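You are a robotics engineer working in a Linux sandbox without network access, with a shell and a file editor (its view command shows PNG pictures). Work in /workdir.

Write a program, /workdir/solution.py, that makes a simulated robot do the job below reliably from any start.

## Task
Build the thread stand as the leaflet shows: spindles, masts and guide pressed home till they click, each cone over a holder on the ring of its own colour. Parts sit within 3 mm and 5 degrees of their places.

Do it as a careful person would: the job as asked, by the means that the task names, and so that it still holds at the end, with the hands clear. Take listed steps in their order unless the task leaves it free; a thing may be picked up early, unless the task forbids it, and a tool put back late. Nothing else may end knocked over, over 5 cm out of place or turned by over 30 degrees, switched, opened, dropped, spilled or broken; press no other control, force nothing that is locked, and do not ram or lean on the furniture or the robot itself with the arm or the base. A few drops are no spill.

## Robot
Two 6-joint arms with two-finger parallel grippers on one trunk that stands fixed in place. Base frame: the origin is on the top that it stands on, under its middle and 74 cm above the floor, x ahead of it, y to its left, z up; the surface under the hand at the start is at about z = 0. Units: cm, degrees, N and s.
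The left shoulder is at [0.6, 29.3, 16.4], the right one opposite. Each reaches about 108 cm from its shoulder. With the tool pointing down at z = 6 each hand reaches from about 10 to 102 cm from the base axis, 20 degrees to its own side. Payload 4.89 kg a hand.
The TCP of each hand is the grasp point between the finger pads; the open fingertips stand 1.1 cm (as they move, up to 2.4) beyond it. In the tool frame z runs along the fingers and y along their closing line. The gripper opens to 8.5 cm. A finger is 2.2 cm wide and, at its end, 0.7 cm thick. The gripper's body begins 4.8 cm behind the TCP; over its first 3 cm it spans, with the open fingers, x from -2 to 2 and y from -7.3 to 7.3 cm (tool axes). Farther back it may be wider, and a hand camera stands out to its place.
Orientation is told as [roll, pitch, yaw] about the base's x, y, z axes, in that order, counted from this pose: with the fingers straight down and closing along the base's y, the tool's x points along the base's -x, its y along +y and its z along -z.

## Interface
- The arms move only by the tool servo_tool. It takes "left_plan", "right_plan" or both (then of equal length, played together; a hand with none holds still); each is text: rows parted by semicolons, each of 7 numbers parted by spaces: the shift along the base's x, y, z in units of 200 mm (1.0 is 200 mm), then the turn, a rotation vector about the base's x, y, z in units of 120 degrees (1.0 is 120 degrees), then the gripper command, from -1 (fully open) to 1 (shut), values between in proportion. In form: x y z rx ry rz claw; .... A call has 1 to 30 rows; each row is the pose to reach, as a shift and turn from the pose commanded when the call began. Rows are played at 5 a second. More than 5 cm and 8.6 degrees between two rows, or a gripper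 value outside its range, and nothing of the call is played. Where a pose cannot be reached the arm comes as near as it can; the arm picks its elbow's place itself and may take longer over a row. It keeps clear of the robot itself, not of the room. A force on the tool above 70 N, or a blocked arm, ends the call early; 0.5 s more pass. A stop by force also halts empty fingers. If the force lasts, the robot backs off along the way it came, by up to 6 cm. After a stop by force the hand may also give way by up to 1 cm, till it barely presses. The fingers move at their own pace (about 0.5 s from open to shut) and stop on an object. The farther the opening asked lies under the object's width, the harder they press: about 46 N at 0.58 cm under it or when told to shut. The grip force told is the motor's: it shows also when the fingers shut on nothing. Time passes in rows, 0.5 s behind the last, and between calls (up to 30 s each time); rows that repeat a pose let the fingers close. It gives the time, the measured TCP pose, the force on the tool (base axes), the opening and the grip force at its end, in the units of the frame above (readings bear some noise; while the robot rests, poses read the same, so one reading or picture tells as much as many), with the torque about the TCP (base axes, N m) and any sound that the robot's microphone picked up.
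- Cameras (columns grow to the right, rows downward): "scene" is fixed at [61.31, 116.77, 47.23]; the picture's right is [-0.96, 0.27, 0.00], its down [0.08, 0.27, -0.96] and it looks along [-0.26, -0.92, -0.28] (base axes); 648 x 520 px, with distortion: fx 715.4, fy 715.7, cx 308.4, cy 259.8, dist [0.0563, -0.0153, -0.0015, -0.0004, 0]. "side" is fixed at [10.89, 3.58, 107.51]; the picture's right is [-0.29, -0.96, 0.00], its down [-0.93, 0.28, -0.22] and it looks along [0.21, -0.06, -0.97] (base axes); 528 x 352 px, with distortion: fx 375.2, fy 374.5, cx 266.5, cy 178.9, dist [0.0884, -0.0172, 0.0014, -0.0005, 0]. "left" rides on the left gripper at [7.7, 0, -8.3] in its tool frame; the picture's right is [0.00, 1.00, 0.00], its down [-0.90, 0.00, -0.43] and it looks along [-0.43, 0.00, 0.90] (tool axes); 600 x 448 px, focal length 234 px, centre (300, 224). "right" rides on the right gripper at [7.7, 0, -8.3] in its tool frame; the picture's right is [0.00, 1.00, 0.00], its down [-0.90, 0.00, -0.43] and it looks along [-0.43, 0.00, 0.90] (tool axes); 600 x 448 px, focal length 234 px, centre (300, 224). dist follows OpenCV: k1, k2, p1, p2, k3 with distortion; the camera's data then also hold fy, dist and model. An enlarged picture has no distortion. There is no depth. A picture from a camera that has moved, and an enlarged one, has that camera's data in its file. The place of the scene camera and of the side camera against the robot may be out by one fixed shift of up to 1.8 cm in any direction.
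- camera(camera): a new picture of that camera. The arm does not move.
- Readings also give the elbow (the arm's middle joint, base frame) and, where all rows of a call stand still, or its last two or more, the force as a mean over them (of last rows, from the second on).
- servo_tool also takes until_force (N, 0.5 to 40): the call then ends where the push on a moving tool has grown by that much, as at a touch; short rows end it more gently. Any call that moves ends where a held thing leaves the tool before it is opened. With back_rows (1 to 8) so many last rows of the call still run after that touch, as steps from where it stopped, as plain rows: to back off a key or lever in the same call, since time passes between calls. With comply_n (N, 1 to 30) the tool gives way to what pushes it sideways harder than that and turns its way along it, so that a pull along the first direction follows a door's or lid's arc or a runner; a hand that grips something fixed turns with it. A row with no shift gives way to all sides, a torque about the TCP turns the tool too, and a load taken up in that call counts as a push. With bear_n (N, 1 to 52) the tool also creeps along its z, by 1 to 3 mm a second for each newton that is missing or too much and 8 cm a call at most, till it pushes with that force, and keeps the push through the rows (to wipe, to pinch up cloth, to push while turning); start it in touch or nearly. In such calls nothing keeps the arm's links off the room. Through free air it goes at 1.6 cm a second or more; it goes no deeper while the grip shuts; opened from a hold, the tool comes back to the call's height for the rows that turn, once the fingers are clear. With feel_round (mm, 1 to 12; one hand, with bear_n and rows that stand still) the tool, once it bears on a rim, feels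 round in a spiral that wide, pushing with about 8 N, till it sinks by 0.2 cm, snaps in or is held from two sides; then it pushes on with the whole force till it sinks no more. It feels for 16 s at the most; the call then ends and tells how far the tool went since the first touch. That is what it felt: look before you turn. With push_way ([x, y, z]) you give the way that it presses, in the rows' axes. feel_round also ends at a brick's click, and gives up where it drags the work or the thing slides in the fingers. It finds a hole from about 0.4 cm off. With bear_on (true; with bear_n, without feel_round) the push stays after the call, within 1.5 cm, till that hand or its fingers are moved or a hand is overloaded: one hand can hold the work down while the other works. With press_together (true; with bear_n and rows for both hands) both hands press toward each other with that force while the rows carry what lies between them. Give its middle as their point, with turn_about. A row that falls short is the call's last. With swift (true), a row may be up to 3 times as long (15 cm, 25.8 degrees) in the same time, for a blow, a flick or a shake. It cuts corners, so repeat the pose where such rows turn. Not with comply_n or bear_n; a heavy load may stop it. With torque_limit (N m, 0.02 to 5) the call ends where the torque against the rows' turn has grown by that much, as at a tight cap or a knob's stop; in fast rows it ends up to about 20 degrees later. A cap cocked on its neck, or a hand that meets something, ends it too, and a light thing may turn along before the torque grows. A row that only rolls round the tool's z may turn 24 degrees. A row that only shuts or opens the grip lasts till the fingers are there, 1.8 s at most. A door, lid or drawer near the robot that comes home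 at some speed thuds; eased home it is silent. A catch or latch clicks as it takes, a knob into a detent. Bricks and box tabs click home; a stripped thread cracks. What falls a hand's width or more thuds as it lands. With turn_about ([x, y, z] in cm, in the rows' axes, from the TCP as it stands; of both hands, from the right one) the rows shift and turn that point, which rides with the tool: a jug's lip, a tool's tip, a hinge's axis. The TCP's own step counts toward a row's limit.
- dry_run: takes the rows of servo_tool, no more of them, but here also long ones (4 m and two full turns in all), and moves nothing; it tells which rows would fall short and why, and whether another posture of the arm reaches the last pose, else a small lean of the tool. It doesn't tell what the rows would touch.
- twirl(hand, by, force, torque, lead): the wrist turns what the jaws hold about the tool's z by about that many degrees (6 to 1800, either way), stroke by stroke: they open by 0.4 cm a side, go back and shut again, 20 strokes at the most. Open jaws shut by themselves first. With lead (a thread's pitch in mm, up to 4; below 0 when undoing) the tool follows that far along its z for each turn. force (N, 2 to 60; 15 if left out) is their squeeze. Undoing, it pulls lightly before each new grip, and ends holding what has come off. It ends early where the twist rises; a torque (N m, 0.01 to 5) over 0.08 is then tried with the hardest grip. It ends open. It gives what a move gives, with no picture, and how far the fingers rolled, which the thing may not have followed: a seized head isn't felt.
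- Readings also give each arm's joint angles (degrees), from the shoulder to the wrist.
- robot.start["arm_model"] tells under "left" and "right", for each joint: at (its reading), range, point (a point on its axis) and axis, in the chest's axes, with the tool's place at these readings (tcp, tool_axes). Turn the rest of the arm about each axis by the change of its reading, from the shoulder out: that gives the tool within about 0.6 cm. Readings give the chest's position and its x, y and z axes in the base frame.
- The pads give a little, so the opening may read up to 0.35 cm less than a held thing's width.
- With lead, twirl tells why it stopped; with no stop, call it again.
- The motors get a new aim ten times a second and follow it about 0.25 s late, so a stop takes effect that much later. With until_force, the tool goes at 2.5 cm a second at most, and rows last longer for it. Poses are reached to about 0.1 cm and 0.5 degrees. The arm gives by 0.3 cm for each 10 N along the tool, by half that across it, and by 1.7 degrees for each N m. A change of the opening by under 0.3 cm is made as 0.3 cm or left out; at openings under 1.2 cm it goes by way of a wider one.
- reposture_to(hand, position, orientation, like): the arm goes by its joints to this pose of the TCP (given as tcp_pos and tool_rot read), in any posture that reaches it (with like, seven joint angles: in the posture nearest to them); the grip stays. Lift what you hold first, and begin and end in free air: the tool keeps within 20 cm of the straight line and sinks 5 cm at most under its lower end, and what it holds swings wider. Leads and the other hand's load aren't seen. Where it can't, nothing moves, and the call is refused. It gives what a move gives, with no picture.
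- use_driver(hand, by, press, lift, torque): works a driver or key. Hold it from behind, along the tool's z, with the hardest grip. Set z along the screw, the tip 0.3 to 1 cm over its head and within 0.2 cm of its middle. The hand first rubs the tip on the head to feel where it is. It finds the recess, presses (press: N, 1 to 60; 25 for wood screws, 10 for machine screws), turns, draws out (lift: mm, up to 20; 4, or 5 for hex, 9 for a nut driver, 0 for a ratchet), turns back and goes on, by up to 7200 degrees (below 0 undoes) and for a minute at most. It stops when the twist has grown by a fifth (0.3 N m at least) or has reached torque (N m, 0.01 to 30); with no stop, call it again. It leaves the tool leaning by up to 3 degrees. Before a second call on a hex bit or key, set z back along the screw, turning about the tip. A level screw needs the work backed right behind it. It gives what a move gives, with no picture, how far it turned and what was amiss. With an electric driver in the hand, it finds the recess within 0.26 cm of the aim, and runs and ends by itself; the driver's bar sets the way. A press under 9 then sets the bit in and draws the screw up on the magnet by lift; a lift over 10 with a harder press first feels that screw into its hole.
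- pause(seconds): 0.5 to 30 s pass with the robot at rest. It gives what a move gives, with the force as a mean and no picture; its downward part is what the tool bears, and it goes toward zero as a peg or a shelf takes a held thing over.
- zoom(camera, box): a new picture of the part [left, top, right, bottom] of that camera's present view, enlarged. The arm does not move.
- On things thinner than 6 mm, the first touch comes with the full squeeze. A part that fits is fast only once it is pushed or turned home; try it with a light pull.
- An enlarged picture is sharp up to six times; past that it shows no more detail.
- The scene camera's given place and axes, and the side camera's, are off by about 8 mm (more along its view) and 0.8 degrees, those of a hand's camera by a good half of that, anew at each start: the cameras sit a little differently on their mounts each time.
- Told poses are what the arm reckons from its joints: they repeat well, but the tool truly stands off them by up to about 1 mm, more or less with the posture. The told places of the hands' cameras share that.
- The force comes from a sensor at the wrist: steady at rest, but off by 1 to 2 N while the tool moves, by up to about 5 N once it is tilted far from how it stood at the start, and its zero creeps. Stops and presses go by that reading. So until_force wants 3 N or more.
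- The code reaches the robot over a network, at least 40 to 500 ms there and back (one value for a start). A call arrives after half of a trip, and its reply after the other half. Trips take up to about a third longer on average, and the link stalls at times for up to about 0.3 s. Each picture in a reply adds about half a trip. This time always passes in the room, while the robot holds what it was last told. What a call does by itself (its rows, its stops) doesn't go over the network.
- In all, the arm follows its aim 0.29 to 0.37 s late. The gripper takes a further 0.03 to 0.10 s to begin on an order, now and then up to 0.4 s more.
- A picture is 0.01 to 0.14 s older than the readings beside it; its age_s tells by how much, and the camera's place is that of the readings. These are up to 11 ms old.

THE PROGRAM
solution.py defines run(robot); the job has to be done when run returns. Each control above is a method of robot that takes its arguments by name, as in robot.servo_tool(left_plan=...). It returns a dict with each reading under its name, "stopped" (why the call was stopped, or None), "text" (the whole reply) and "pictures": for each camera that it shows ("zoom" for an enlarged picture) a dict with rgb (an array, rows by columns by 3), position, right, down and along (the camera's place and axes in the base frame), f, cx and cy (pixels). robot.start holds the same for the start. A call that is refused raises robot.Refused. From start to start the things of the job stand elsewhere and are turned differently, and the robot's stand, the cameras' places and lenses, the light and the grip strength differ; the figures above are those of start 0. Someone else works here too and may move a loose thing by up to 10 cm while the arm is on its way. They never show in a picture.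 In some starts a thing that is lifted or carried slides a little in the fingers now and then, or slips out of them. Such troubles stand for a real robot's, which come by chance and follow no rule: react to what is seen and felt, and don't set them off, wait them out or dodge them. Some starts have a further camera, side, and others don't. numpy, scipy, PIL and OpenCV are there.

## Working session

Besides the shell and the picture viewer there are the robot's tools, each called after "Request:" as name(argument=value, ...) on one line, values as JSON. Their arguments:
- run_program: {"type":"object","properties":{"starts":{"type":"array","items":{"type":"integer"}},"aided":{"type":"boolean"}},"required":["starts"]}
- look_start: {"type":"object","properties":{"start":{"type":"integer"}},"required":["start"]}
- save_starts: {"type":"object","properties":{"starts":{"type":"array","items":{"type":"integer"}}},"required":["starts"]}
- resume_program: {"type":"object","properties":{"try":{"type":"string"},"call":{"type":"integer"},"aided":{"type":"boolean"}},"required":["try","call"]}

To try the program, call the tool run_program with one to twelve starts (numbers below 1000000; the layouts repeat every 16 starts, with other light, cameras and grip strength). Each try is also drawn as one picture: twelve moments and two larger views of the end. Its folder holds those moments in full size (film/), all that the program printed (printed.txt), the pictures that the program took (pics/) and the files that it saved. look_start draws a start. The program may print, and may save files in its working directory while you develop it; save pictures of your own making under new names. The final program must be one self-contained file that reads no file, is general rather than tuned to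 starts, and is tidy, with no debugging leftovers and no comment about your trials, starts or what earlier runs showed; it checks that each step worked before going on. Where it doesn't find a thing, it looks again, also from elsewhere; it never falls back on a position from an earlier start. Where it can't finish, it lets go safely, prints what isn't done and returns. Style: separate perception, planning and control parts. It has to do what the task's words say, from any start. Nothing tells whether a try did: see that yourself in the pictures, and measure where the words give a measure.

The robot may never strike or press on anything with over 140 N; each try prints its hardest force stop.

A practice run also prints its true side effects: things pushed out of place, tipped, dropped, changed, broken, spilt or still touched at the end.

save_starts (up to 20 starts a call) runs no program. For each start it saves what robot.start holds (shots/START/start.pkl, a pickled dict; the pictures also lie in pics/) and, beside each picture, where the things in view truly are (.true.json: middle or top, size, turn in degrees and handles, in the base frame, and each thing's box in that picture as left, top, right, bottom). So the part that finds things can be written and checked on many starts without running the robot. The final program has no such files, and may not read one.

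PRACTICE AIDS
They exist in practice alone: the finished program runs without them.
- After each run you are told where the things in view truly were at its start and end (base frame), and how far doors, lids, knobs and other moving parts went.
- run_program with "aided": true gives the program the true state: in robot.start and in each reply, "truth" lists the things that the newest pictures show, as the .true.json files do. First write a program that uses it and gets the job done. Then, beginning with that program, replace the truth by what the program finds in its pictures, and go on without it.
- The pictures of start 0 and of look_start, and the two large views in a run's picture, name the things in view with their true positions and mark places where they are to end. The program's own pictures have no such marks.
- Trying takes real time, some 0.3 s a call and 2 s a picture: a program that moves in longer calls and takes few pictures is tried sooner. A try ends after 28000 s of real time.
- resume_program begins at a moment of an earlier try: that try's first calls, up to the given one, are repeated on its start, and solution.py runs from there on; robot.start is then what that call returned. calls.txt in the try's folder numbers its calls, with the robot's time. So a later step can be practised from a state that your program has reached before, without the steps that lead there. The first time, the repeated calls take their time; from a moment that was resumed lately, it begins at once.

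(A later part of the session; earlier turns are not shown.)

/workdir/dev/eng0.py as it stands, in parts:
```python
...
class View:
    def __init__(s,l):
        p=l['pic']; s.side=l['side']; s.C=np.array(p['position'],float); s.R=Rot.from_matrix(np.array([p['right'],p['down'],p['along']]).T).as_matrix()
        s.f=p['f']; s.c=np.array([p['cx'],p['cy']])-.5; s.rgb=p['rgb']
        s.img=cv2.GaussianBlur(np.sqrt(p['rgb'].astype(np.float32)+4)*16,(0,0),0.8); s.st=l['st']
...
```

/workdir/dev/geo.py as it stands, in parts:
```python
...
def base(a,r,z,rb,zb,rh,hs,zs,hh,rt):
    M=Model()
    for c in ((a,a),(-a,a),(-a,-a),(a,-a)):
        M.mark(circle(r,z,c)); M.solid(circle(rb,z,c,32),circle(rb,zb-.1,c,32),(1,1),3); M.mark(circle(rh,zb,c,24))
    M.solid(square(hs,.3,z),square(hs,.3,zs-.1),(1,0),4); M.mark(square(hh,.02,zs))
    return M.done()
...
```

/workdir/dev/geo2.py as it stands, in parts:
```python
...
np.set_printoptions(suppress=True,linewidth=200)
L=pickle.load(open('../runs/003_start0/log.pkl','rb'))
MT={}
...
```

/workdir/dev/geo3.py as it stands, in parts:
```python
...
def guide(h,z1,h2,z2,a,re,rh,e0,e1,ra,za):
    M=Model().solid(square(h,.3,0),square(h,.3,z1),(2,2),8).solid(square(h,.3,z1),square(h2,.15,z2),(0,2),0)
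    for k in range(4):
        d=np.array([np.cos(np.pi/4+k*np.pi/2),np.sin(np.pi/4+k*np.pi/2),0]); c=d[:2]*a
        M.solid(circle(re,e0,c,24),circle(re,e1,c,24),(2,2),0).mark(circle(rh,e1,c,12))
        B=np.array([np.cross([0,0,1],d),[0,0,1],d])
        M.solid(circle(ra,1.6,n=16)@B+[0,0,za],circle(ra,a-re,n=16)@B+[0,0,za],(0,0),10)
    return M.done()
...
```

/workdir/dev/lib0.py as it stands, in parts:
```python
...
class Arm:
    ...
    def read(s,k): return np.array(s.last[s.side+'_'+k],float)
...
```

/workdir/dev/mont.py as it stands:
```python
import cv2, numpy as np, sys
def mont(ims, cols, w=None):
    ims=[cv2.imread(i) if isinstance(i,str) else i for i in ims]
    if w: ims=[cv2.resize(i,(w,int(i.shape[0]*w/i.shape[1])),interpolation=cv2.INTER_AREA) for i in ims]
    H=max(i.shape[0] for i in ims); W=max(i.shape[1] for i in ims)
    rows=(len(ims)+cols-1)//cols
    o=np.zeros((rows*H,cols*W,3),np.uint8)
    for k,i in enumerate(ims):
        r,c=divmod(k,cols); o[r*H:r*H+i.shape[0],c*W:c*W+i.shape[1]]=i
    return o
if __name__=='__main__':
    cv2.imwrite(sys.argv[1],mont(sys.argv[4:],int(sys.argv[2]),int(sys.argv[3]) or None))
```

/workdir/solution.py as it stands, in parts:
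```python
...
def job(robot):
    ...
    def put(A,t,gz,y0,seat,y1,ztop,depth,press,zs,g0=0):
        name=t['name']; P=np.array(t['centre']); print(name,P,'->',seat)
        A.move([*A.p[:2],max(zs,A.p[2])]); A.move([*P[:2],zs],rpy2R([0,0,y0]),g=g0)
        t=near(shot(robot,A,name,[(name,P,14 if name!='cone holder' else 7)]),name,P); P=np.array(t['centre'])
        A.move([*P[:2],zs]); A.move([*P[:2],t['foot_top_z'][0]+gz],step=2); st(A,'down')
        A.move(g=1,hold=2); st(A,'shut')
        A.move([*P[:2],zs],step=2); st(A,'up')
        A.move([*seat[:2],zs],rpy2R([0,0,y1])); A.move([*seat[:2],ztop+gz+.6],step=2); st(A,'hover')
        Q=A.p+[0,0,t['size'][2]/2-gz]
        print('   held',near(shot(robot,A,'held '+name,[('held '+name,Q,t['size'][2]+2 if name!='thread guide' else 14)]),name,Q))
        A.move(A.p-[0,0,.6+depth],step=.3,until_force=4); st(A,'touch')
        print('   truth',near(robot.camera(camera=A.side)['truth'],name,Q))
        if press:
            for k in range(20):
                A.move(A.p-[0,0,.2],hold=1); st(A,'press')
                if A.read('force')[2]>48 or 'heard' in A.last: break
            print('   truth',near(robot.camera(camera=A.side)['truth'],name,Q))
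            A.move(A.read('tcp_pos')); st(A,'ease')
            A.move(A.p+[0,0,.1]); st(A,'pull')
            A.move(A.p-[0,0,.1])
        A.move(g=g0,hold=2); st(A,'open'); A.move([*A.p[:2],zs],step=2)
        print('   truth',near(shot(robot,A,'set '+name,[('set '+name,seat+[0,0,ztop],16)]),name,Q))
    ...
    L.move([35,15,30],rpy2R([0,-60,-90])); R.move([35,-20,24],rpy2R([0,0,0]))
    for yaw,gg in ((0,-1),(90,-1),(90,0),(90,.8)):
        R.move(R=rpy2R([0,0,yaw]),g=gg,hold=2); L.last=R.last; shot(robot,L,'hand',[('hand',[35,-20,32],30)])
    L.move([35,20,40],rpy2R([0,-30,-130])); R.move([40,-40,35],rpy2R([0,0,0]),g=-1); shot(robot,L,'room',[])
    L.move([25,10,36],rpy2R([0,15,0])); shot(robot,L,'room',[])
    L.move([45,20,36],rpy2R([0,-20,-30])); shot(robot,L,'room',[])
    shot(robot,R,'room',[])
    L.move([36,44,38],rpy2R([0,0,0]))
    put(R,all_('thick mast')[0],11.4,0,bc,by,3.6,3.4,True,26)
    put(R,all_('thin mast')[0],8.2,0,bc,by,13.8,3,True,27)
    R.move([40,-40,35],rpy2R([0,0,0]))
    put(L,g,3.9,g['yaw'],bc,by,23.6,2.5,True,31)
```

View /workdir/dev/g1.png

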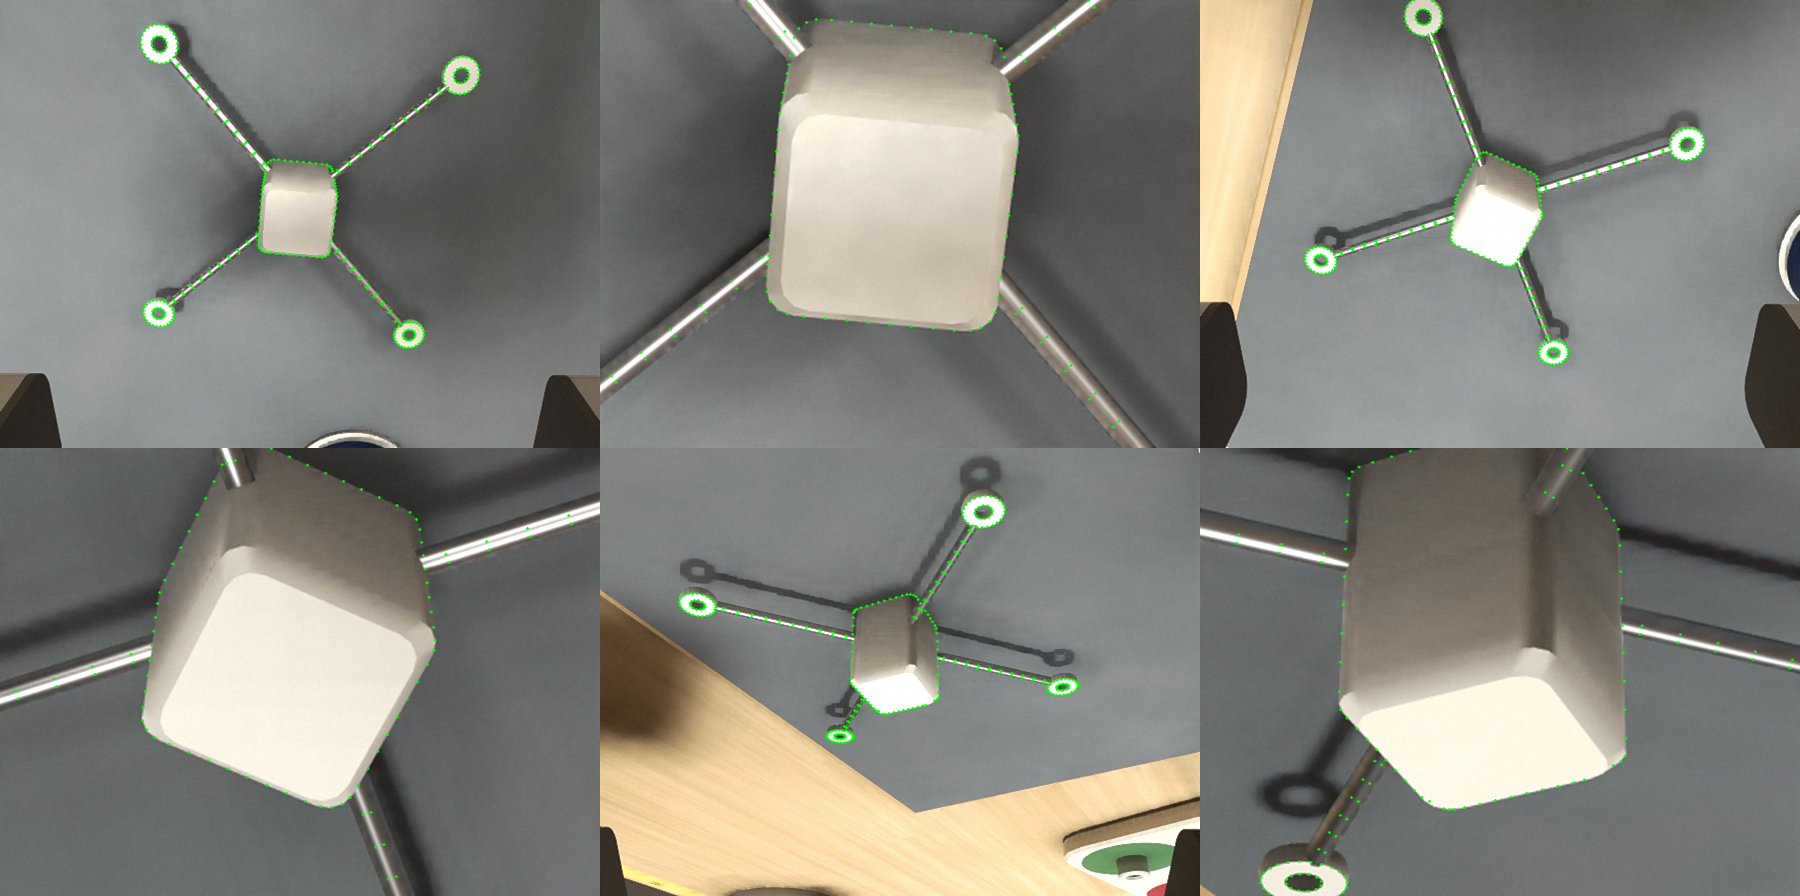

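```bash
mkdir -p /workdir/src; cd /workdir/src; cat > a_head.py <<'E'
"""Builds the thread stand in the leaflet's order.

Spindles, cone holders, thick mast, cones, thin mast, guide. Each part is found
with the hand cameras by fitting an edge model, taken by the arm that reaches it
best, measured again in the fingers, set on its seat and checked there.

Lengths are in cm, angles in degrees, forces in N. A pose is a 4 x 4 matrix. A
part's own frame has its origin under its foot and z along its axis. A set of
balls is an array with rows (x, y, z, radius).
"""
from dataclasses import dataclass
from itertools import product

import cv2
import numpy as np
from numpy.linalg import inv, norm
from scipy.spatial.distance import cdist
from scipy.spatial.transform import Rotation


# =============================================================================
# Geometry
# =============================================================================

AHEAD, LEFT, UP = np.eye(3)
TOOL_DOWN = np.diag([-1.0, 1.0, -1.0])
NO_BALLS = np.zeros((0, 4))


def unit(vectors):
    return vectors / np.maximum(norm(vectors, axis=-1, keepdims=True), 1e-9)


def turn(axis, degrees=1.0):
    """Rotation matrix for the rotation vector axis * degrees."""
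    return cv2.Rodrigues(np.radians(degrees) * np.asarray(axis, float))[0]


def turn_vector(axes):
    return Rotation.from_matrix(axes).as_rotvec(degrees=True)


def angle_between(a, b):
    return np.degrees(np.arccos(np.clip(a @ b, -1.0, 1.0)))


def make_pose(position=(0, 0, 0), axes=np.eye(3)):
    pose = np.eye(4)
    pose[:3, :3], pose[:3, 3] = axes, position
    return pose


def place(pose, points):
    return np.asarray(points) @ pose[:3, :3].T + pose[:3, 3]


def place_balls(pose, balls):
    return np.column_stack([place(pose, balls[:, :3]), balls[:, 3]])


def shifted(pose, shift):
    return make_pose(pose[:3, 3] + shift, pose[:3, :3])


def twisted(pose, twist, pivot):
    """The pose turned about a point by twist[3:] and shifted by twist[:3]."""
    axes = turn(twist[3:])
    return make_pose(pivot + twist[:3] - axes @ pivot, axes) @ pose


def twist_between(start, end, pivot):
    change = end @ inv(start)
    return np.concatenate([place(change, pivot) - pivot, turn_vector(change[:3, :3])])


def ball_chain(start, end, radius, count):
    points = start + np.outer(np.arange(count) / (count - 1), np.subtract(end, start))
    return np.column_stack([points, np.full(count, radius)])


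def gap(balls, others):
    """Least free space between two sets of balls."""
    if not len(balls) or not len(others):
        return np.inf
    return (cdist(balls[:, :3], others[:, :3]) - balls[:, 3:] - others[:, 3]).min()


E
cat > b_models.py <<'E'
# =============================================================================
# What the things look like
# =============================================================================

HIDDEN, OUTLINE, CREASE = range(3)   # a rim shows never, in the outline, or whenever in view
COLOUR_HUES = {"red": (335, 374), "yellow": (30, 62), "green": (75, 165), "blue": (205, 255)}


def circle(radius, z, centre=(0, 0), count=40):
    angles = np.arange(count) * 2 * np.pi / count
    return np.column_stack([centre[0] + radius * np.cos(angles),
                            centre[1] + radius * np.sin(angles), np.full(count, z)])


def square(half, z, rounding):
    corner = circle(rounding, z, (half - rounding, half - rounding), 12)[:4]
    return np.vstack([corner @ turn(UP, 90 * k).T for k in range(4)])


class Shape:
    """Edge model of a rigid thing, made of convex solids and of lines on upward faces.

    An edge sample holds a point, its tangent and the normals of the two faces that
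    meet there. Its shade is 1 if the inner side is the darker one, 0 if either may be.
    """

    def __init__(self):
        self.samples = np.zeros((0, 4, 3))
        self.crease = np.zeros(0, bool)
        self.shade = np.zeros(0)
        self.solids = []
        self.corners = np.zeros((0, 3))

    def _add(self, samples, crease, shade):
        self.samples = np.concatenate([self.samples, samples])
        self.crease = np.concatenate([self.crease, np.broadcast_to(crease, len(samples))])
        self.shade = np.concatenate([self.shade, np.broadcast_to(shade, len(samples))])

    def _add_rim(self, loop, walls, cap, crease, shade, spacing):
        sides = np.roll(loop, -1, axis=0) - loop
        ends = np.cumsum(norm(sides, axis=1))
        along = np.arange(spacing / 2, ends[-1], spacing)
        index = np.searchsorted(ends, along)
        tangents = unit(sides[index])
        points = loop[index] + sides[index] - tangents * (ends[index] - along)[:, None]
        caps = np.broadcast_to(cap, points.shape)
        self._add(np.stack([points, tangents, walls[index], caps], axis=1), crease, shade)

    def solid(self, low, high, rims=(OUTLINE, OUTLINE), shade=0, spacing=0.25):
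        """Adds the convex solid between two loops."""
        walls = unit(np.cross(np.roll(low, -1, axis=0) - low, high - low))
        axis = unit(high.mean(axis=0) - low.mean(axis=0))
        for loop, cap, rim in ((low, -axis, rims[0]), (high, axis, rims[1])):
            if rim != HIDDEN:
                self._add_rim(loop, walls, cap, rim == CREASE, shade, spacing)
        count = round(norm(high[0] - low[0]) / spacing)
        for k in range(count):
            points = low + (high - low) * (k + 0.5) / count
            self._add(np.stack([points, unit(high - low), walls, np.roll(walls, 1, axis=0)], axis=1),
                      False, shade)
        self.solids.append((np.vstack([walls, axis, -axis]),
                            np.append((walls * low).sum(axis=1), [axis @ high[0], -axis @ low[0]])))
        self.corners = np.vstack([self.corners, low, high])
        return self

    def line(self, loop, shade=1, spacing=0.25):
        """Adds a closed line on an upward face: a printed ring or the mouth of a hole."""
        self._add_rim(loop, np.broadcast_to(UP, loop.shape), UP, True, shade, spacing)
        return self

    def join(self, other, pose):
        """Adds another shape that stands at this pose."""
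        samples = other.samples @ pose[:3, :3].T
        samples[:, 0] += pose[:3, 3]
        self._add(samples, other.crease, other.shade)
        for normals, offsets in other.solids:
            normals = normals @ pose[:3, :3].T
            self.solids.append((normals, offsets + normals @ pose[:3, 3]))
        self.corners = np.vstack([self.corners, place(pose, other.corners)])
        return self

    def edges(self, eye):
        """Points, tangents, outward directions and shades of the edges that an eye sees."""
        facing = np.einsum("nfk,nk->nf", self.samples[:, 2:], eye - self.samples[:, 0]) > 0
        index = np.flatnonzero(np.where(self.crease, facing.any(axis=1), facing[:, 0] != facing[:, 1]))
        for normals, offsets in self.solids:
            start = self.samples[index, 0] + 0.01 * self.samples[index, 2:].sum(axis=1)
            slope = (eye - start) @ normals.T + 1e-12
            crossing = (offsets - start @ normals.T) / slope
            enters = np.where(slope < 0, crossing, 0).max(axis=1, initial=0)
            leaves = np.where(slope > 0, crossing, 1).min(axis=1, initial=1)
            index = index[enters >= leaves]
        points, tangents, walls, caps = self.samples[index].transpose(1, 0, 2)
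        outward = np.where(facing[index].all(axis=1)[:, None], caps, walls + caps)
        flat = (walls == caps).all(axis=1)
        outward[flat] = np.cross(tangents[flat], caps[flat])
        return points, tangents, outward, self.shade[index]


RING_CENTRES = np.array([[4.8, 4.8, 0], [-4.8, 4.8, 0], [-4.8, -4.8, 0], [4.8, -4.8, 0]])
PLATE_TOP = 1.4


def base_shape():
    shape = Shape()
    for centre in RING_CENTRES:
        shape.line(circle(3.19, PLATE_TOP, centre), spacing=0.35)
        shape.solid(circle(1.0, PLATE_TOP, centre, 20), circle(1.0, 2.5, centre, 20), spacing=0.5)
    shape.solid(square(1.32, PLATE_TOP, 0.3), square(1.32, 3.5, 0.3), (HIDDEN, HIDDEN), spacing=9)
    shape.line(square(0.93, 3.6, 0.02), spacing=0.5)
    shape.corners = np.vstack([shape.corners, square(8.6, 0, 2.0)])
    return shape


def spindle_shape():
    return (Shape()
            .solid(circle(0.3, 0), circle(0.4, 0.12), spacing=0.08)
            .solid(circle(0.4, 0.12), circle(0.4, 6.6), (HIDDEN, HIDDEN))
            .solid(circle(0.402, 6.6), circle(0.402, 7.0), (CREASE, CREASE), 1, 0.07)
            .solid(circle(0.4, 7.0), circle(0.4, 8.05), (HIDDEN, HIDDEN), spacing=0.15)
            .solid(circle(0.4, 8.05), circle(0.31, 8.2), spacing=0.08))


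def holder_shape():
    return (Shape().solid(circle(1.8, 0), circle(1.3, 3.6), shade=1, spacing=0.15)
            .line(circle(0.46, 3.6), shade=0, spacing=0.08))


def thick_mast_shape():
    return (Shape()
            .solid(square(0.7, 0, 0.05), square(0.8, 0.12, 0.1), spacing=0.1)
            .solid(square(0.8, 0.12, 0.1), square(0.8, 10.0, 0.1), (HIDDEN, HIDDEN), spacing=0.3)
            .solid(square(1.1, 10.0, 0.2), square(1.1, 12.4, 0.2), shade=1, spacing=0.12)
            .line(square(0.76, 12.4, 0.02), shade=0, spacing=0.2))


def thin_mast_shape():
    return (Shape()
            .solid(square(0.5, 0, 0.05), square(0.6, 0.12, 0.1), spacing=0.1)
            .solid(square(0.6, 0.12, 0.1), square(0.6, 9.8, 0.1), (HIDDEN, HIDDEN), spacing=0.3)
            .solid(square(0.8, 9.8, 0.2), square(0.8, 10.4, 0.2), (CREASE, CREASE), spacing=0.1)
            .solid(square(0.4, 10.4, 0.08), square(0.4, 11.6, 0.08), (HIDDEN, HIDDEN), spacing=0.15)
            .solid(square(0.4, 11.6, 0.08), square(0.3, 11.8, 0.05), spacing=0.12))


def cone_shape():
    return (Shape()
            .solid(circle(2.8, 0), circle(2.8, 0.25))
            .solid(circle(2.7, 0.65), circle(1.9, 8.86))
            .solid(circle(1.9, 8.86), circle(1.3, 9.0), (HIDDEN, HIDDEN), spacing=9)
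            .solid(circle(1.25, 9.0), circle(1.07, 10.2), (CREASE, OUTLINE), spacing=0.15)
            .line(circle(0.83, 10.2), spacing=0.15))


def guide_shape():
    shape = (Shape()
             .solid(square(1.2, 0, 0.3), square(1.2, 2.92, 0.3), spacing=0.15)
             .solid(square(1.2, 2.92, 0.3), square(1.02, 3.14, 0.2), (HIDDEN, OUTLINE), spacing=0.15))
    for centre in RING_CENTRES:
        shape.solid(circle(0.58, 1.02, centre, 16), circle(0.58, 1.24, centre, 16), (HIDDEN, CREASE),
                    spacing=0.15)
        shape.line(circle(0.245, 1.24, centre, 16), shade=0, spacing=0.2)
        spoke = make_pose(1.12 * UP, np.column_stack([np.cross(UP, unit(centre)), UP, unit(centre)]))
        shape.solid(place(spoke, circle(0.13, 1.7, count=12)), place(spoke, circle(0.13, 6.2, count=12)),
                    (HIDDEN, HIDDEN), spacing=0.6)
    return shape


def axis_balls(*heights_and_radii):
    return np.array([(0, 0, z, radius) for z, radius in heights_and_radii], float)


def stances(tilts, spins=(0,)):
    """Orientations with each (tilt, number of directions) and each spin about the own axis."""
    return [turn(UP, 360 * k / count) @ turn(LEFT, tilt) @ turn(UP, spin)
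            for tilt, count in tilts for k in range(count) for spin in spins]


@dataclass(frozen=True, eq=False)
class Cue:
    """A spot by which a thing catches the eye, and how the thing may lie if it is there."""
    height: float        # of the spot, on the thing's axis
    tone: tuple          # weights on log red, green and blue that make the spot bright
    radius: float
    surround: float
    stances: list
    slack: float = 0.8   # how far off the spot's middle may be seen


@dataclass(frozen=True, eq=False)
class Kind:
    name: str
    shape: Shape
    balls: np.ndarray
    cues: tuple
    is_round: bool = False
    grip: float = 0.0    # height on its axis down to which the fingertips reach
    width: float = 0.0   # between the pads
    gape: float = 0.0    # opening with which the fingers pass it
    mouth: float = 0.0   # height of its foot when it first can meet its seat
    home: float = 0.0    # height of its foot when it sits
    clicks: bool = False

    @property
    def length(self):
        return self.shape.corners[:, 2].max()

    @property
    def middle(self):
        return self.length / 2 * UP


DARK, WHITE, WOODEN = (-0.33, -0.33, -0.33), (-0.3, 0, 1.2), (1, 0, -1)
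LEANING = [(0, 1), (6, 6), (12, 12), (18, 18)]

BASE = Kind("base", base_shape(),
            np.array([(x, y, 0, 2.8) for x, y in product((-6.3, -3.2, 0, 3.2, 6.3), repeat=2)]
                     + [(0, 0, 2.4, 1.9)]),
            (Cue(PLATE_TOP, None, 0, 0, stances([(0, 1)], range(0, 90, 3)), slack=5.0),))
SPINDLE = Kind("spindle", spindle_shape(), ball_chain(0.4 * UP, 7.8 * UP, 0.55, 9),
               (Cue(0.8, WOODEN, 0.8, 2.2, stances([(0, 1), (4, 8), (8, 14), (12, 20), (16, 26)])),
                Cue(6.8, DARK, 0.2, 0.8, stances([(90, 90), (80, 72), (100, 72)]))),
               True, grip=4.8, width=0.8, gape=3.2, mouth=2.6, home=1.4, clicks=True)
HOLDER = Kind("cone holder", holder_shape(), axis_balls((1.0, 2.0), (2.6, 1.6)),
              (Cue(1.8, DARK, 1.1, 3.0, stances([(0, 1), (10, 6), (20, 12), (98, 36), (180, 1), (165, 8)])),),
              True, grip=1.3, width=3.2, gape=5.6, mouth=9.6, home=2.6)
THICK_MAST = Kind("thick mast", thick_mast_shape(),
                  np.vstack([ball_chain(0.9 * UP, 9 * UP, 1.15, 7), axis_balls((11.2, 1.7))]),
                  (Cue(11.2, DARK, 0.9, 2.8, stances([(0, 1), (5, 8), (10, 14)], range(0, 90, 15))
                       + stances([(88, 120), (78, 72), (98, 72)])),),
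                  grip=9.1, width=2.2, gape=4.6, mouth=3.6, home=1.4, clicks=True)
CONE = Kind("cone", cone_shape(), axis_balls((1.3, 3.0), (3.5, 2.6), (5.7, 2.4), (7.8, 2.2), (9.2, 1.4)),
            (Cue(4.4, None, 0, 0, stances(LEANING + [(95, 60), (84, 40), (106, 40)]), slack=1.8),),
            True, grip=5.3, width=4.4, gape=7.4, mouth=9.6, home=1.4)
THIN_MAST = Kind("thin mast", thin_mast_shape(),
                 np.vstack([ball_chain(0.7 * UP, 11.1 * UP, 0.9, 10), axis_balls((10.1, 1.15))]),
                 (Cue(10.4, WHITE, 0.6, 2.2, stances([(0, 1), (5, 8), (10, 14)], range(0, 90, 15))
                      + stances([(89, 120), (79, 72), (99, 72)])),),
                 grip=7.8, width=1.6, gape=4.0, mouth=13.8, home=11.4, clicks=True)
GUIDE = Kind("guide", guide_shape(),
             np.vstack([axis_balls((1.6, 1.9))] + [ball_chain(0.4 * centre + 1.1 * UP, centre + 1.1 * UP, 0.65, 4)
                                                   for centre in RING_CENTRES]),
             (Cue(2.8, WHITE, 0.8, 2.6, stances([(0, 1), (14, 8)], range(0, 90, 4))),),
             grip=1.4, width=2.4, gape=4.6, mouth=23.2, home=21.8, clicks=True)

LEAFLET_ORDER = (SPINDLE, HOLDER, THICK_MAST, CONE, THIN_MAST, GUIDE)
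ON_RINGS = (SPINDLE, HOLDER, CONE)


@dataclass(eq=False)
class Part:
    """A thing and where it is."""
    kind: Kind
    pose: np.ndarray
    colour: str = None

    @property
    def middle(self):
        return place(self.pose, self.kind.middle)

    @property
    def balls(self):
        return place_balls(self.pose, self.kind.balls)

    @property
    def corners(self):
        return place(self.pose, self.kind.shape.corners)


E
cat > c_perception.py <<'E'
# =============================================================================
# Perception
# =============================================================================

ARM_SCATTER = np.array([0.02, 0.02, 0.02, 0.06, 0.06, 0.06])   # of a told camera pose
MOUNT_SCATTER = np.array([0.5, 0.5, 0.7, 0.5, 0.5, 0.5])       # of a camera on its mount
RESTING = np.array([1.0, 1.0, 0.4, 8.0, 8.0, 8.0])             # doubt about a loose part
FLAT = np.array([1.0, 1.0, 0.05, 0.1, 0.1, 5.0])               # doubt about the base
MAP_STEP = 0.2
MAP_POINTS = np.stack(np.meshgrid(np.arange(-8, 66, MAP_STEP), np.arange(-72, 66, MAP_STEP), [2.0],
                                  indexing="ij"), axis=-1)[:, :, 0]


class View:
    """A picture of a hand camera, with the camera's pose corrected for its mount."""

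    def __init__(self, picture, mount, blockers=NO_BALLS):
        self.rgb = np.ascontiguousarray(picture["rgb"], np.uint8)
        self.size = np.array(self.rgb.shape[1::-1])
        axes = np.column_stack([picture["right"], picture["down"], picture["along"]])
        self.told = make_pose(picture["position"], Rotation.from_matrix(axes).as_matrix())
        self.pose = self.told @ mount
        self.focal = picture["f"]
        self.centre = np.array([picture["cx"], picture["cy"]]) - 0.5
        self.blockers = blockers
        self._gradients = {}

    @property
    def eye(self):
        return self.pose[:3, 3]

    def depth(self, points):
        return np.maximum((points - self.eye) @ self.pose[:3, 2], 1e-3)

    def project(self, points):
        across = (points - self.eye) @ self.pose[:3, :2]
        return self.centre + self.focal * across / self.depth(points)[..., None]

    def frames(self, points):
        pixels = self.project(points)
        return ((pixels > 2) & (pixels < self.size - 3)).all(axis=-1)

    def sees(self, points):
        """Which points lie in the picture and behind none of the blocking balls."""
        rays = points - self.eye
        balls = self.blockers[:, :3] - self.eye
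        along = unit(rays) @ balls.T
        nearest = np.clip(along, 3.0, norm(rays, axis=1)[:, None])
        miss = (balls ** 2).sum(axis=1) - 2 * nearest * along + nearest ** 2
        return self.frames(points) & (miss > self.blockers[:, 3] ** 2).all(axis=1)

    def at_height(self, point, z):
        """The point at height z that lies on the same line of sight."""
        return self.eye + (point - self.eye) * (z - self.eye[2]) / (point[2] - self.eye[2])

    def gradients(self, step):
        """Colour gradients along columns and rows at this pixel step, and their noise."""
        if step not in self._gradients:
            image = cv2.GaussianBlur(16 * np.sqrt(self.rgb + np.float32(4)), (0, 0), 0.5 + 0.5 * step)
            du, dv = (cv2.Sobel(image, -1, k, 1 - k, scale=step / 8) for k in (1, 0))
            self._gradients[step] = du, dv, np.median(norm(du[::5, ::5], axis=2))
        return self._gradients[step]

    def outline(self, shape, pose):
        """A shape's visible edges: points, pixels, outward normals in the picture, shades."""
        points, tangents, outward, shade = shape.edges(place(inv(pose), self.eye))
        pixels = self.project(place(pose, points))
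        normals = unit(self.project(place(pose, points + 0.01 * tangents)) - pixels)[:, ::-1] * (1, -1)
        outward = self.project(place(pose, points + 0.01 * outward)) - pixels
        normals[(normals * outward).sum(axis=1) < 0] *= -1
        return place(pose, points), pixels, normals, shade


def sample(image, pixels):
    return cv2.remap(image, pixels.astype(np.float32), None, cv2.INTER_LINEAR,
                     borderMode=cv2.BORDER_REPLICATE)


def nearest_edges(view, pixels, normals, shade, step):
    """Offset (in steps) along each normal to the most likely edge, and that edge's weight."""
    offsets = np.arange(-7, 8)
    *gradients, noise = view.gradients(step)
    du, dv = (sample(g, pixels[:, None] + step * offsets[:, None] * normals[:, None]) for g in gradients)
    nu, nv = normals.T[:, :, None, None]
    across = du * nu + dv * nv
    strength = norm(across, axis=2)
    floor = max(2.5 * noise, 0.5)
    usable = ((strength > floor) & (strength > 1.7 * norm(du * nv - dv * nu, axis=2))
              & (across.sum(axis=2) * shade[:, None] >= 0))
    before, here, after = strength[:, :-2], strength[:, 1:-1], strength[:, 2:]
    weights = (usable[:, 1:-1] & (here >= before) & (here > after)) * here / (here + 3 * floor)
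    best = np.arange(len(pixels)), (weights * np.exp(-0.5 * (offsets[1:-1] / 4) ** 2)).argmax(axis=1)
    bend = np.minimum(before[best] - 2 * here[best] + after[best], -1e-6)
    peak = np.clip(0.5 * (before[best] - after[best]) / bend, -0.5, 0.5)
    return offsets[1:-1][best[1]] + peak, weights[best]


def evidence(shape, pose, view, pivot, reach):
    """What one view says about a twist of the pose: normal equations and edge support.

    Edges are sought up to `reach` from where the pose puts them. The support is the
    share of the shape's edges that the picture shows in their place.
    """
    points, pixels, normals, shade = view.outline(shape, pose)
    seen = view.sees(points)
    if seen.sum() < 12:
        return np.zeros((6, 6)), np.zeros(6), 0.0
    points, pixels, normals, shade = points[seen], pixels[seen], normals[seen], shade[seen]
    scale = view.focal / np.median(view.depth(points))
    step = 2 ** int(np.clip(round(np.log2(reach * scale / 6)), 0, 3))
    offsets, weights = nearest_edges(view, pixels, normals, shade, step)
    sideways = np.column_stack([view.focal * normals, -((pixels - view.centre) * normals).sum(axis=1)])
    by_shift = sideways @ view.pose[:3, :3].T / (step * view.depth(points)[:, None])
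    jacobian = np.hstack([by_shift, np.radians(np.cross(points - pivot, by_shift))])
    tolerance = max(1.2, 0.02 * scale / step)
    support = ((weights > 0) & (abs(offsets) < tolerance)).sum() / max(seen.sum(), 0.5 * len(seen))
    spread = max(tolerance, np.median(abs(offsets[weights > 0]))) if weights.any() else tolerance
    weights = 0.3 * weights / (spread ** 2 + offsets ** 2)
    matrix, vector = (jacobian.T * weights) @ jacobian, (jacobian.T * weights) @ offsets
    soften = inv(np.eye(6) + matrix * ARM_SCATTER ** 2)
    return soften @ matrix, soften @ vector, support


def fit(shape, views, guess, doubt, reach=0.5, frame=None, start=None):
    """Pose of a shape that best explains the views, and its support in the last one.

    `doubt` tells how far the guess may be off along and about the axes of `frame`
    (by default the base axes, at the shape's middle).
    """
    if frame is None:
        frame = make_pose(place(guess, shape.corners.mean(axis=0)))
    pivot, axes = frame[:3, 3], np.kron(np.eye(2), frame[:3, :3])
    prior = axes @ np.diag(1 / np.square(doubt)) @ axes.T
    pose, support = guess if start is None else start, 0.0
    for share in (1, 1, 1, 0.5, 0.5, 0.25, 0.25, 0.1, 0.1, 0.1):
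        matrix, vector = prior, -prior @ twist_between(guess, pose, pivot)
        for view in views:
            more_matrix, more_vector, support = evidence(shape, pose, view, pivot, max(share * reach, 0.1))
            matrix, vector = matrix + more_matrix, vector + more_vector
        pose = twisted(pose, np.linalg.solve(matrix, vector), pivot)
    return pose, support


def edge_directions(view, shrink):
    """Per pixel of the shrunk picture: edge direction (as a double angle) and brightness slope."""
    image = cv2.resize(16 * np.sqrt(view.rgb + np.float32(4)), None, fx=shrink, fy=shrink,
                       interpolation=cv2.INTER_AREA)
    du, dv = (cv2.Sobel(image, -1, k, 1 - k, scale=1 / 8) for k in (1, 0))
    terms = np.dstack([(du * du - dv * dv).sum(axis=2), (2 * du * dv).sum(axis=2),
                       du.sum(axis=2) / 3 ** 0.5, dv.sum(axis=2) / 3 ** 0.5])
    energy = cv2.GaussianBlur((du * du + dv * dv).sum(axis=2), (0, 0), 1.2) + 12
    return cv2.GaussianBlur(terms, (0, 0), 0.8) / energy[..., None] ** np.float32([1, 1, 0.5, 0.5])


def match(shape, view, poses, slack, grain=0.12):
    """Slides each pose across the picture by up to `slack`; gives (score, pose), best first."""
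    scale = view.focal / view.depth(place(poses[0], shape.corners.mean(axis=0)))
    shrink = min(1.0, 1 / (max(grain, slack / 20) * scale))
    span = int(np.ceil(slack * scale * shrink))
    directions = np.pad(edge_directions(view, shrink), ((span + 1,) * 2, (span + 1,) * 2, (0, 0)))
    windows = np.lib.stride_tricks.sliding_window_view(directions, (2 * span + 1,) * 2, axis=(0, 1))
    results = []
    for pose in poses:
        points, pixels, normals, shade = view.outline(shape, pose)
        inside = view.frames(points)
        if inside.sum() < 12:
            continue
        (nu, nv), shade = normals[inside].T, 0.6 * shade[inside]
        wanted = np.column_stack([(1 - shade) * (nu * nu - nv * nv), (1 - shade) * 2 * nu * nv,
                                  shade * nu, shade * nv]).astype(np.float32)
        columns, rows = ((pixels[inside] + 0.5) * shrink).astype(int).T
        scores = np.tensordot(wanted, windows[rows + 1, columns + 1], 2) / len(points)
        row, column = np.unravel_index(scores.argmax(), scores.shape)
        shift = view.pose[:3, :2] @ (column - span, row - span) * view.depth(points).mean()
        results.append((scores.max(), shifted(pose, shift / (shrink * view.focal))))
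    return sorted(results, key=lambda result: -result[0])


def resting_poses(kind, cue, view, spot):
    """Poses in which a thing rests on the bench with its cue in line with this spot."""
    poses = []
    for axes in cue.stances:
        anchor = cue.height * axes[:, 2]
        floor = 0.0 if kind is BASE else 0.5
        height = floor + anchor[2] - (kind.shape.corners @ axes[2]).min()
        poses.append(make_pose(view.at_height(spot, height) - anchor, axes))
    return poses


def recognise(kind, cue, view, spot):
    """The best fit of this kind of thing to a spot in the view: pose and support."""
    best = None, 0.0
    for _, pose in match(kind.shape, view, resting_poses(kind, cue, view, spot), cue.slack)[:3]:
        middle = place(pose, kind.middle)
        rise = (0.0 if kind is BASE else 0.5) - place(pose, kind.shape.corners)[:, 2].min()
        pose = shifted(pose, view.at_height(middle, middle[2] + rise) - middle)
        result = fit(kind.shape, [view], pose, RESTING, reach=0.3)
        if result[1] > best[1]:
            best = result
    return best


def has_colour(rgb, colour):
    """Mask of the pixels that have the colour of that thread."""
    hue, saturation, value = cv2.split(cv2.cvtColor(rgb.astype(np.float32), cv2.COLOR_RGB2HSV))
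    low, high = COLOUR_HUES[colour]
    least = {"red": 0.5, "yellow": 0.7, "green": 0.25, "blue": 0.35}[colour]
    return ((hue - low) % 360 < high - low) & (saturation > least) & (value > 20)


def peaks(view, strength, least, apart):
    """Bench points in plain view at which a map has a peak, the strongest first."""
    size = 2 * round(apart / MAP_STEP) + 1
    is_peak = (strength >= cv2.dilate(strength, np.ones((size, size)))) & (strength > least)
    points = MAP_POINTS[is_peak][np.argsort(-strength[is_peak])]
    return points[view.sees(points)]


def blurred(image, sigma):
    return cv2.GaussianBlur(image.astype(np.float32), (0, 0), sigma / MAP_STEP)


def spots(view, kind, cue, colour=None):
    """Bench points in line with which the view may show such a thing."""
    inside = view.frames(MAP_POINTS)
    rgb = sample(view.rgb, np.clip(view.project(MAP_POINTS), -9, 9999))
    if kind is BASE:
        shares = [blurred(has_colour(rgb, name) & inside, 5.0) for name in COLOUR_HUES]
        return peaks(view, np.log(np.array(shares) + 0.002).mean(axis=0), -5.0, 6.0)
    if kind is CONE:
        return peaks(view, blurred(has_colour(rgb, colour) & inside, 2.2), 0.2, 3.0)
    tone = blurred(np.log(rgb + np.float32(12)) @ np.float32(cue.tone), 0.55 * cue.radius)
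    shifts = np.round(circle(cue.surround / MAP_STEP, 0, count=12)[:, :2]).astype(int)
    around = np.sort([np.roll(tone, shift, axis=(0, 1)) for shift in shifts], axis=0)
    return peaks(view, tone - around[7:11].mean(axis=0), 0.1, 0.7 * cue.surround)


def colour_at(view, points):
    """The thread colour that most of these points show, if any."""
    points = points[view.sees(points)]
    if not len(points):
        return None
    rgb = sample(view.rgb, view.project(points)[None])
    hue, saturation, _ = cv2.split(cv2.cvtColor(rgb.astype(np.float32), cv2.COLOR_RGB2HSV))
    shares = {name: (((hue - low) % 360 < high - low) & (saturation > 0.2)).mean()
              for name, (low, high) in COLOUR_HUES.items()}
    best = max(shares, key=shares.get)
    return best if shares[best] > 0.3 else None


def calibrate(views, base_pose):
    """The camera's offset on its mount and the base's pose, from views of the bare base."""
    prior = np.diag(1 / np.square(np.concatenate([FLAT, MOUNT_SCATTER])))
    sightings = [inv(view.pose) @ fit(BASE.shape, [view], base_pose, RESTING, reach=1.2)[0] for view in views]
    pivot = base_pose[:3, 3] * (1, 1, 0)
    flat = make_pose(pivot, turn(UP, np.degrees(np.arctan2(base_pose[1, 0], base_pose[0, 0]))))
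    weights = [evidence(BASE.shape, view.pose @ seen, view, pivot, 0.1) for view, seen in zip(views, sightings)]
    state = np.zeros(12)
    for _ in range(4):
        base_pose, mount = twisted(flat, state[:6], pivot), make_pose(state[6:9], turn(state[9:]))
        matrix, vector = prior, -prior @ state
        for view, seen, (weight, _, support) in zip(views, sightings, weights):
            if support > 0.5:
                axes = view.told[:3, :3]
                by_mount = np.kron(np.eye(2), axes)
                by_mount[:3, 3:] = np.radians(np.cross(axes.T, pivot - view.eye).T)
                jacobian = np.hstack([np.eye(6), -by_mount])
                misfit = twist_between(base_pose, view.told @ mount @ seen, pivot)
                matrix, vector = matrix + jacobian.T @ weight @ jacobian, vector + jacobian.T @ weight @ misfit
        state += np.linalg.solve(matrix, vector)
    return mount, base_pose, sum(support > 0.5 for _, _, support in weights)


E
cd ../dev; cat > t1.py <<'E'
import pickle,time,sys
exec(''.join(open('../src/'+f).read() for f in ('a_head.py','b_models.py','c_perception.py')))
from mont import mont
np.set_printoptions(suppress=True,linewidth=200,precision=2)
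def draw(view,shape,pose,txt=''):
    im=view.rgb[:,:,::-1].copy()
    if pose is not None:
        for u in view.outline(shape,pose)[1]: cv2.circle(im,(int(u[0]*8),int(u[1]*8)),8,(0,255,0),-1,cv2.LINE_AA,3)
    cv2.putText(im,txt,(5,25),0,.8,(0,255,255),2); return im
L=pickle.load(open('../runs/003_start0/log.pkl','rb'))
M={}
for side in('left','right'):
    v=[View(l['pic'],np.eye(4)) for l in L if l['tag']=='base_full' and l['side']==side][0]
    V=[View(l['pic'],np.eye(4)) for l in L if l['tag']=='base' and l['side']==side]
    t=time.time(); s=spots(v,BASE,BASE.cues[0]); print(s,time.time()-t)
    p,sup=recognise(BASE,BASE.cues[0],V[0],s[0]); print(p[:3,3],sup,time.time()-t)
    M[side],b,n=calibrate(V,p); print(M[side][:3,3],turn_vector(M[side][:3,:3]),b[:3,3],turn_vector(b[:3,:3]),n,time.time()-t)
ims=[]
for tag,K,P in (('cone',CONE,[35.7,21.4,.8]),('thick',THICK_MAST,[44,-29,.8]),('thin',THIN_MAST,[44,-40,.8]),('spindle',SPINDLE,[34.5,-24.6,.8]),('holder',HOLDER,[28.7,-33.5,.8])):
    for l in L:
        if l['tag']==tag:
            v=View(l['pic'],M[l['side']]); t=time.time()
            p,s=recognise(K,K.cues[0],v,np.array(P)+K.cues[0].height*UP+[.2,.3,0]); print(tag,p[:3,3]-P,p[:3,2],s,time.time()-t); ims.append(draw(v,K.shape,p,'%.2f'%s))
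cv2.imwrite('a.png',mont(ims,4,400))
E
python3 t1.py
```

```text
[[26.8 -4.   2. ]
 [44.4 25.   2. ]] 0.17233633995056152
[26.55 -4.32  0.05] 0.9517684887459807 0.5205461978912354
[-0.18  0.02  0.03] [0.29 0.08 0.5 ] [26.48 -4.44  0.03] [-0.04  0.03 67.42] 5 0.9332132339477539
[[26.6 -4.2  2. ]
 [47.4 26.6  2. ]
 [58.   6.   2. ]] 0.13505840301513672
[26.66 -4.26  0.32] 0.9453376205787781 0.6591677665710449
[-0.19 -0.45  0.18] [-0.28 -0.07  0.17] [26.45 -4.46 -0.03] [-0.06  0.01 67.56] 5 1.0490622520446777
cone [ 0.05 -0.03  0.03] [-0.  0.  1.] 0.8212765957446808 0.6423094272613525
cone [ 0.01 -0.07  0.08] [-0.    0.01  1.  ] 0.8991228070175439 0.6031606197357178
cone [ 0.03  0.03 -0.  ] [-0. -0.  1.] 0.8982300884955752 0.7177314758300781
cone [0.11 0.03 0.09] [0.11 0.05 0.99] 0.5124378109452736 0.6212902069091797
thick [-0.05 -0.01 -0.27] [0.01 0.   1.  ] 0.8310502283105022 0.7561883926391602
thick [ 0.05  0.15 -0.25] [-0. -0.  1.] 0.8281938325991189 0.827620267868042
thick [ 0.02 -0.08 -0.08] [ 0.   -0.01  1.  ] 0.7721518987341772 0.702791690826416
thin [ 0.14 -0.44  0.16] [-0.01  0.05  1.  ] 0.6883720930232559 0.679095983505249
thin [ 0.62 -0.    0.23] [-0.07 -0.    1.  ] 0.69 0.6517033576965332
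thin [0.21 0.1  0.  ] [-0.03 -0.01  1.  ] 0.8009259259259259 0.6698417663574219
spindle [ 0.17  0.06 -0.18] [-0.02 -0.01  1.  ] 0.8209876543209876 0.1928868293762207
spindle [ 0.17 -0.03  0.12] [-0.04  0.    1.  ] 0.8383233532934131 0.19066548347473145
spindle [ 0.5  -0.89  0.11] [-0.07  0.12  0.99] 0.8 0.20036864280700684
holder [ 0.01 -0.03  0.26] [-0.    0.01  1.  ] 0.695364238410596 0.14159417152404785
holder [ 0.   -0.01  0.15] [-0.    0.01  1.  ] 0.88 0.14201831817626953
holder [ 0.01 -0.04  0.06] [0. 0. 1.] 0.9194630872483222 0.14116168022155762
```

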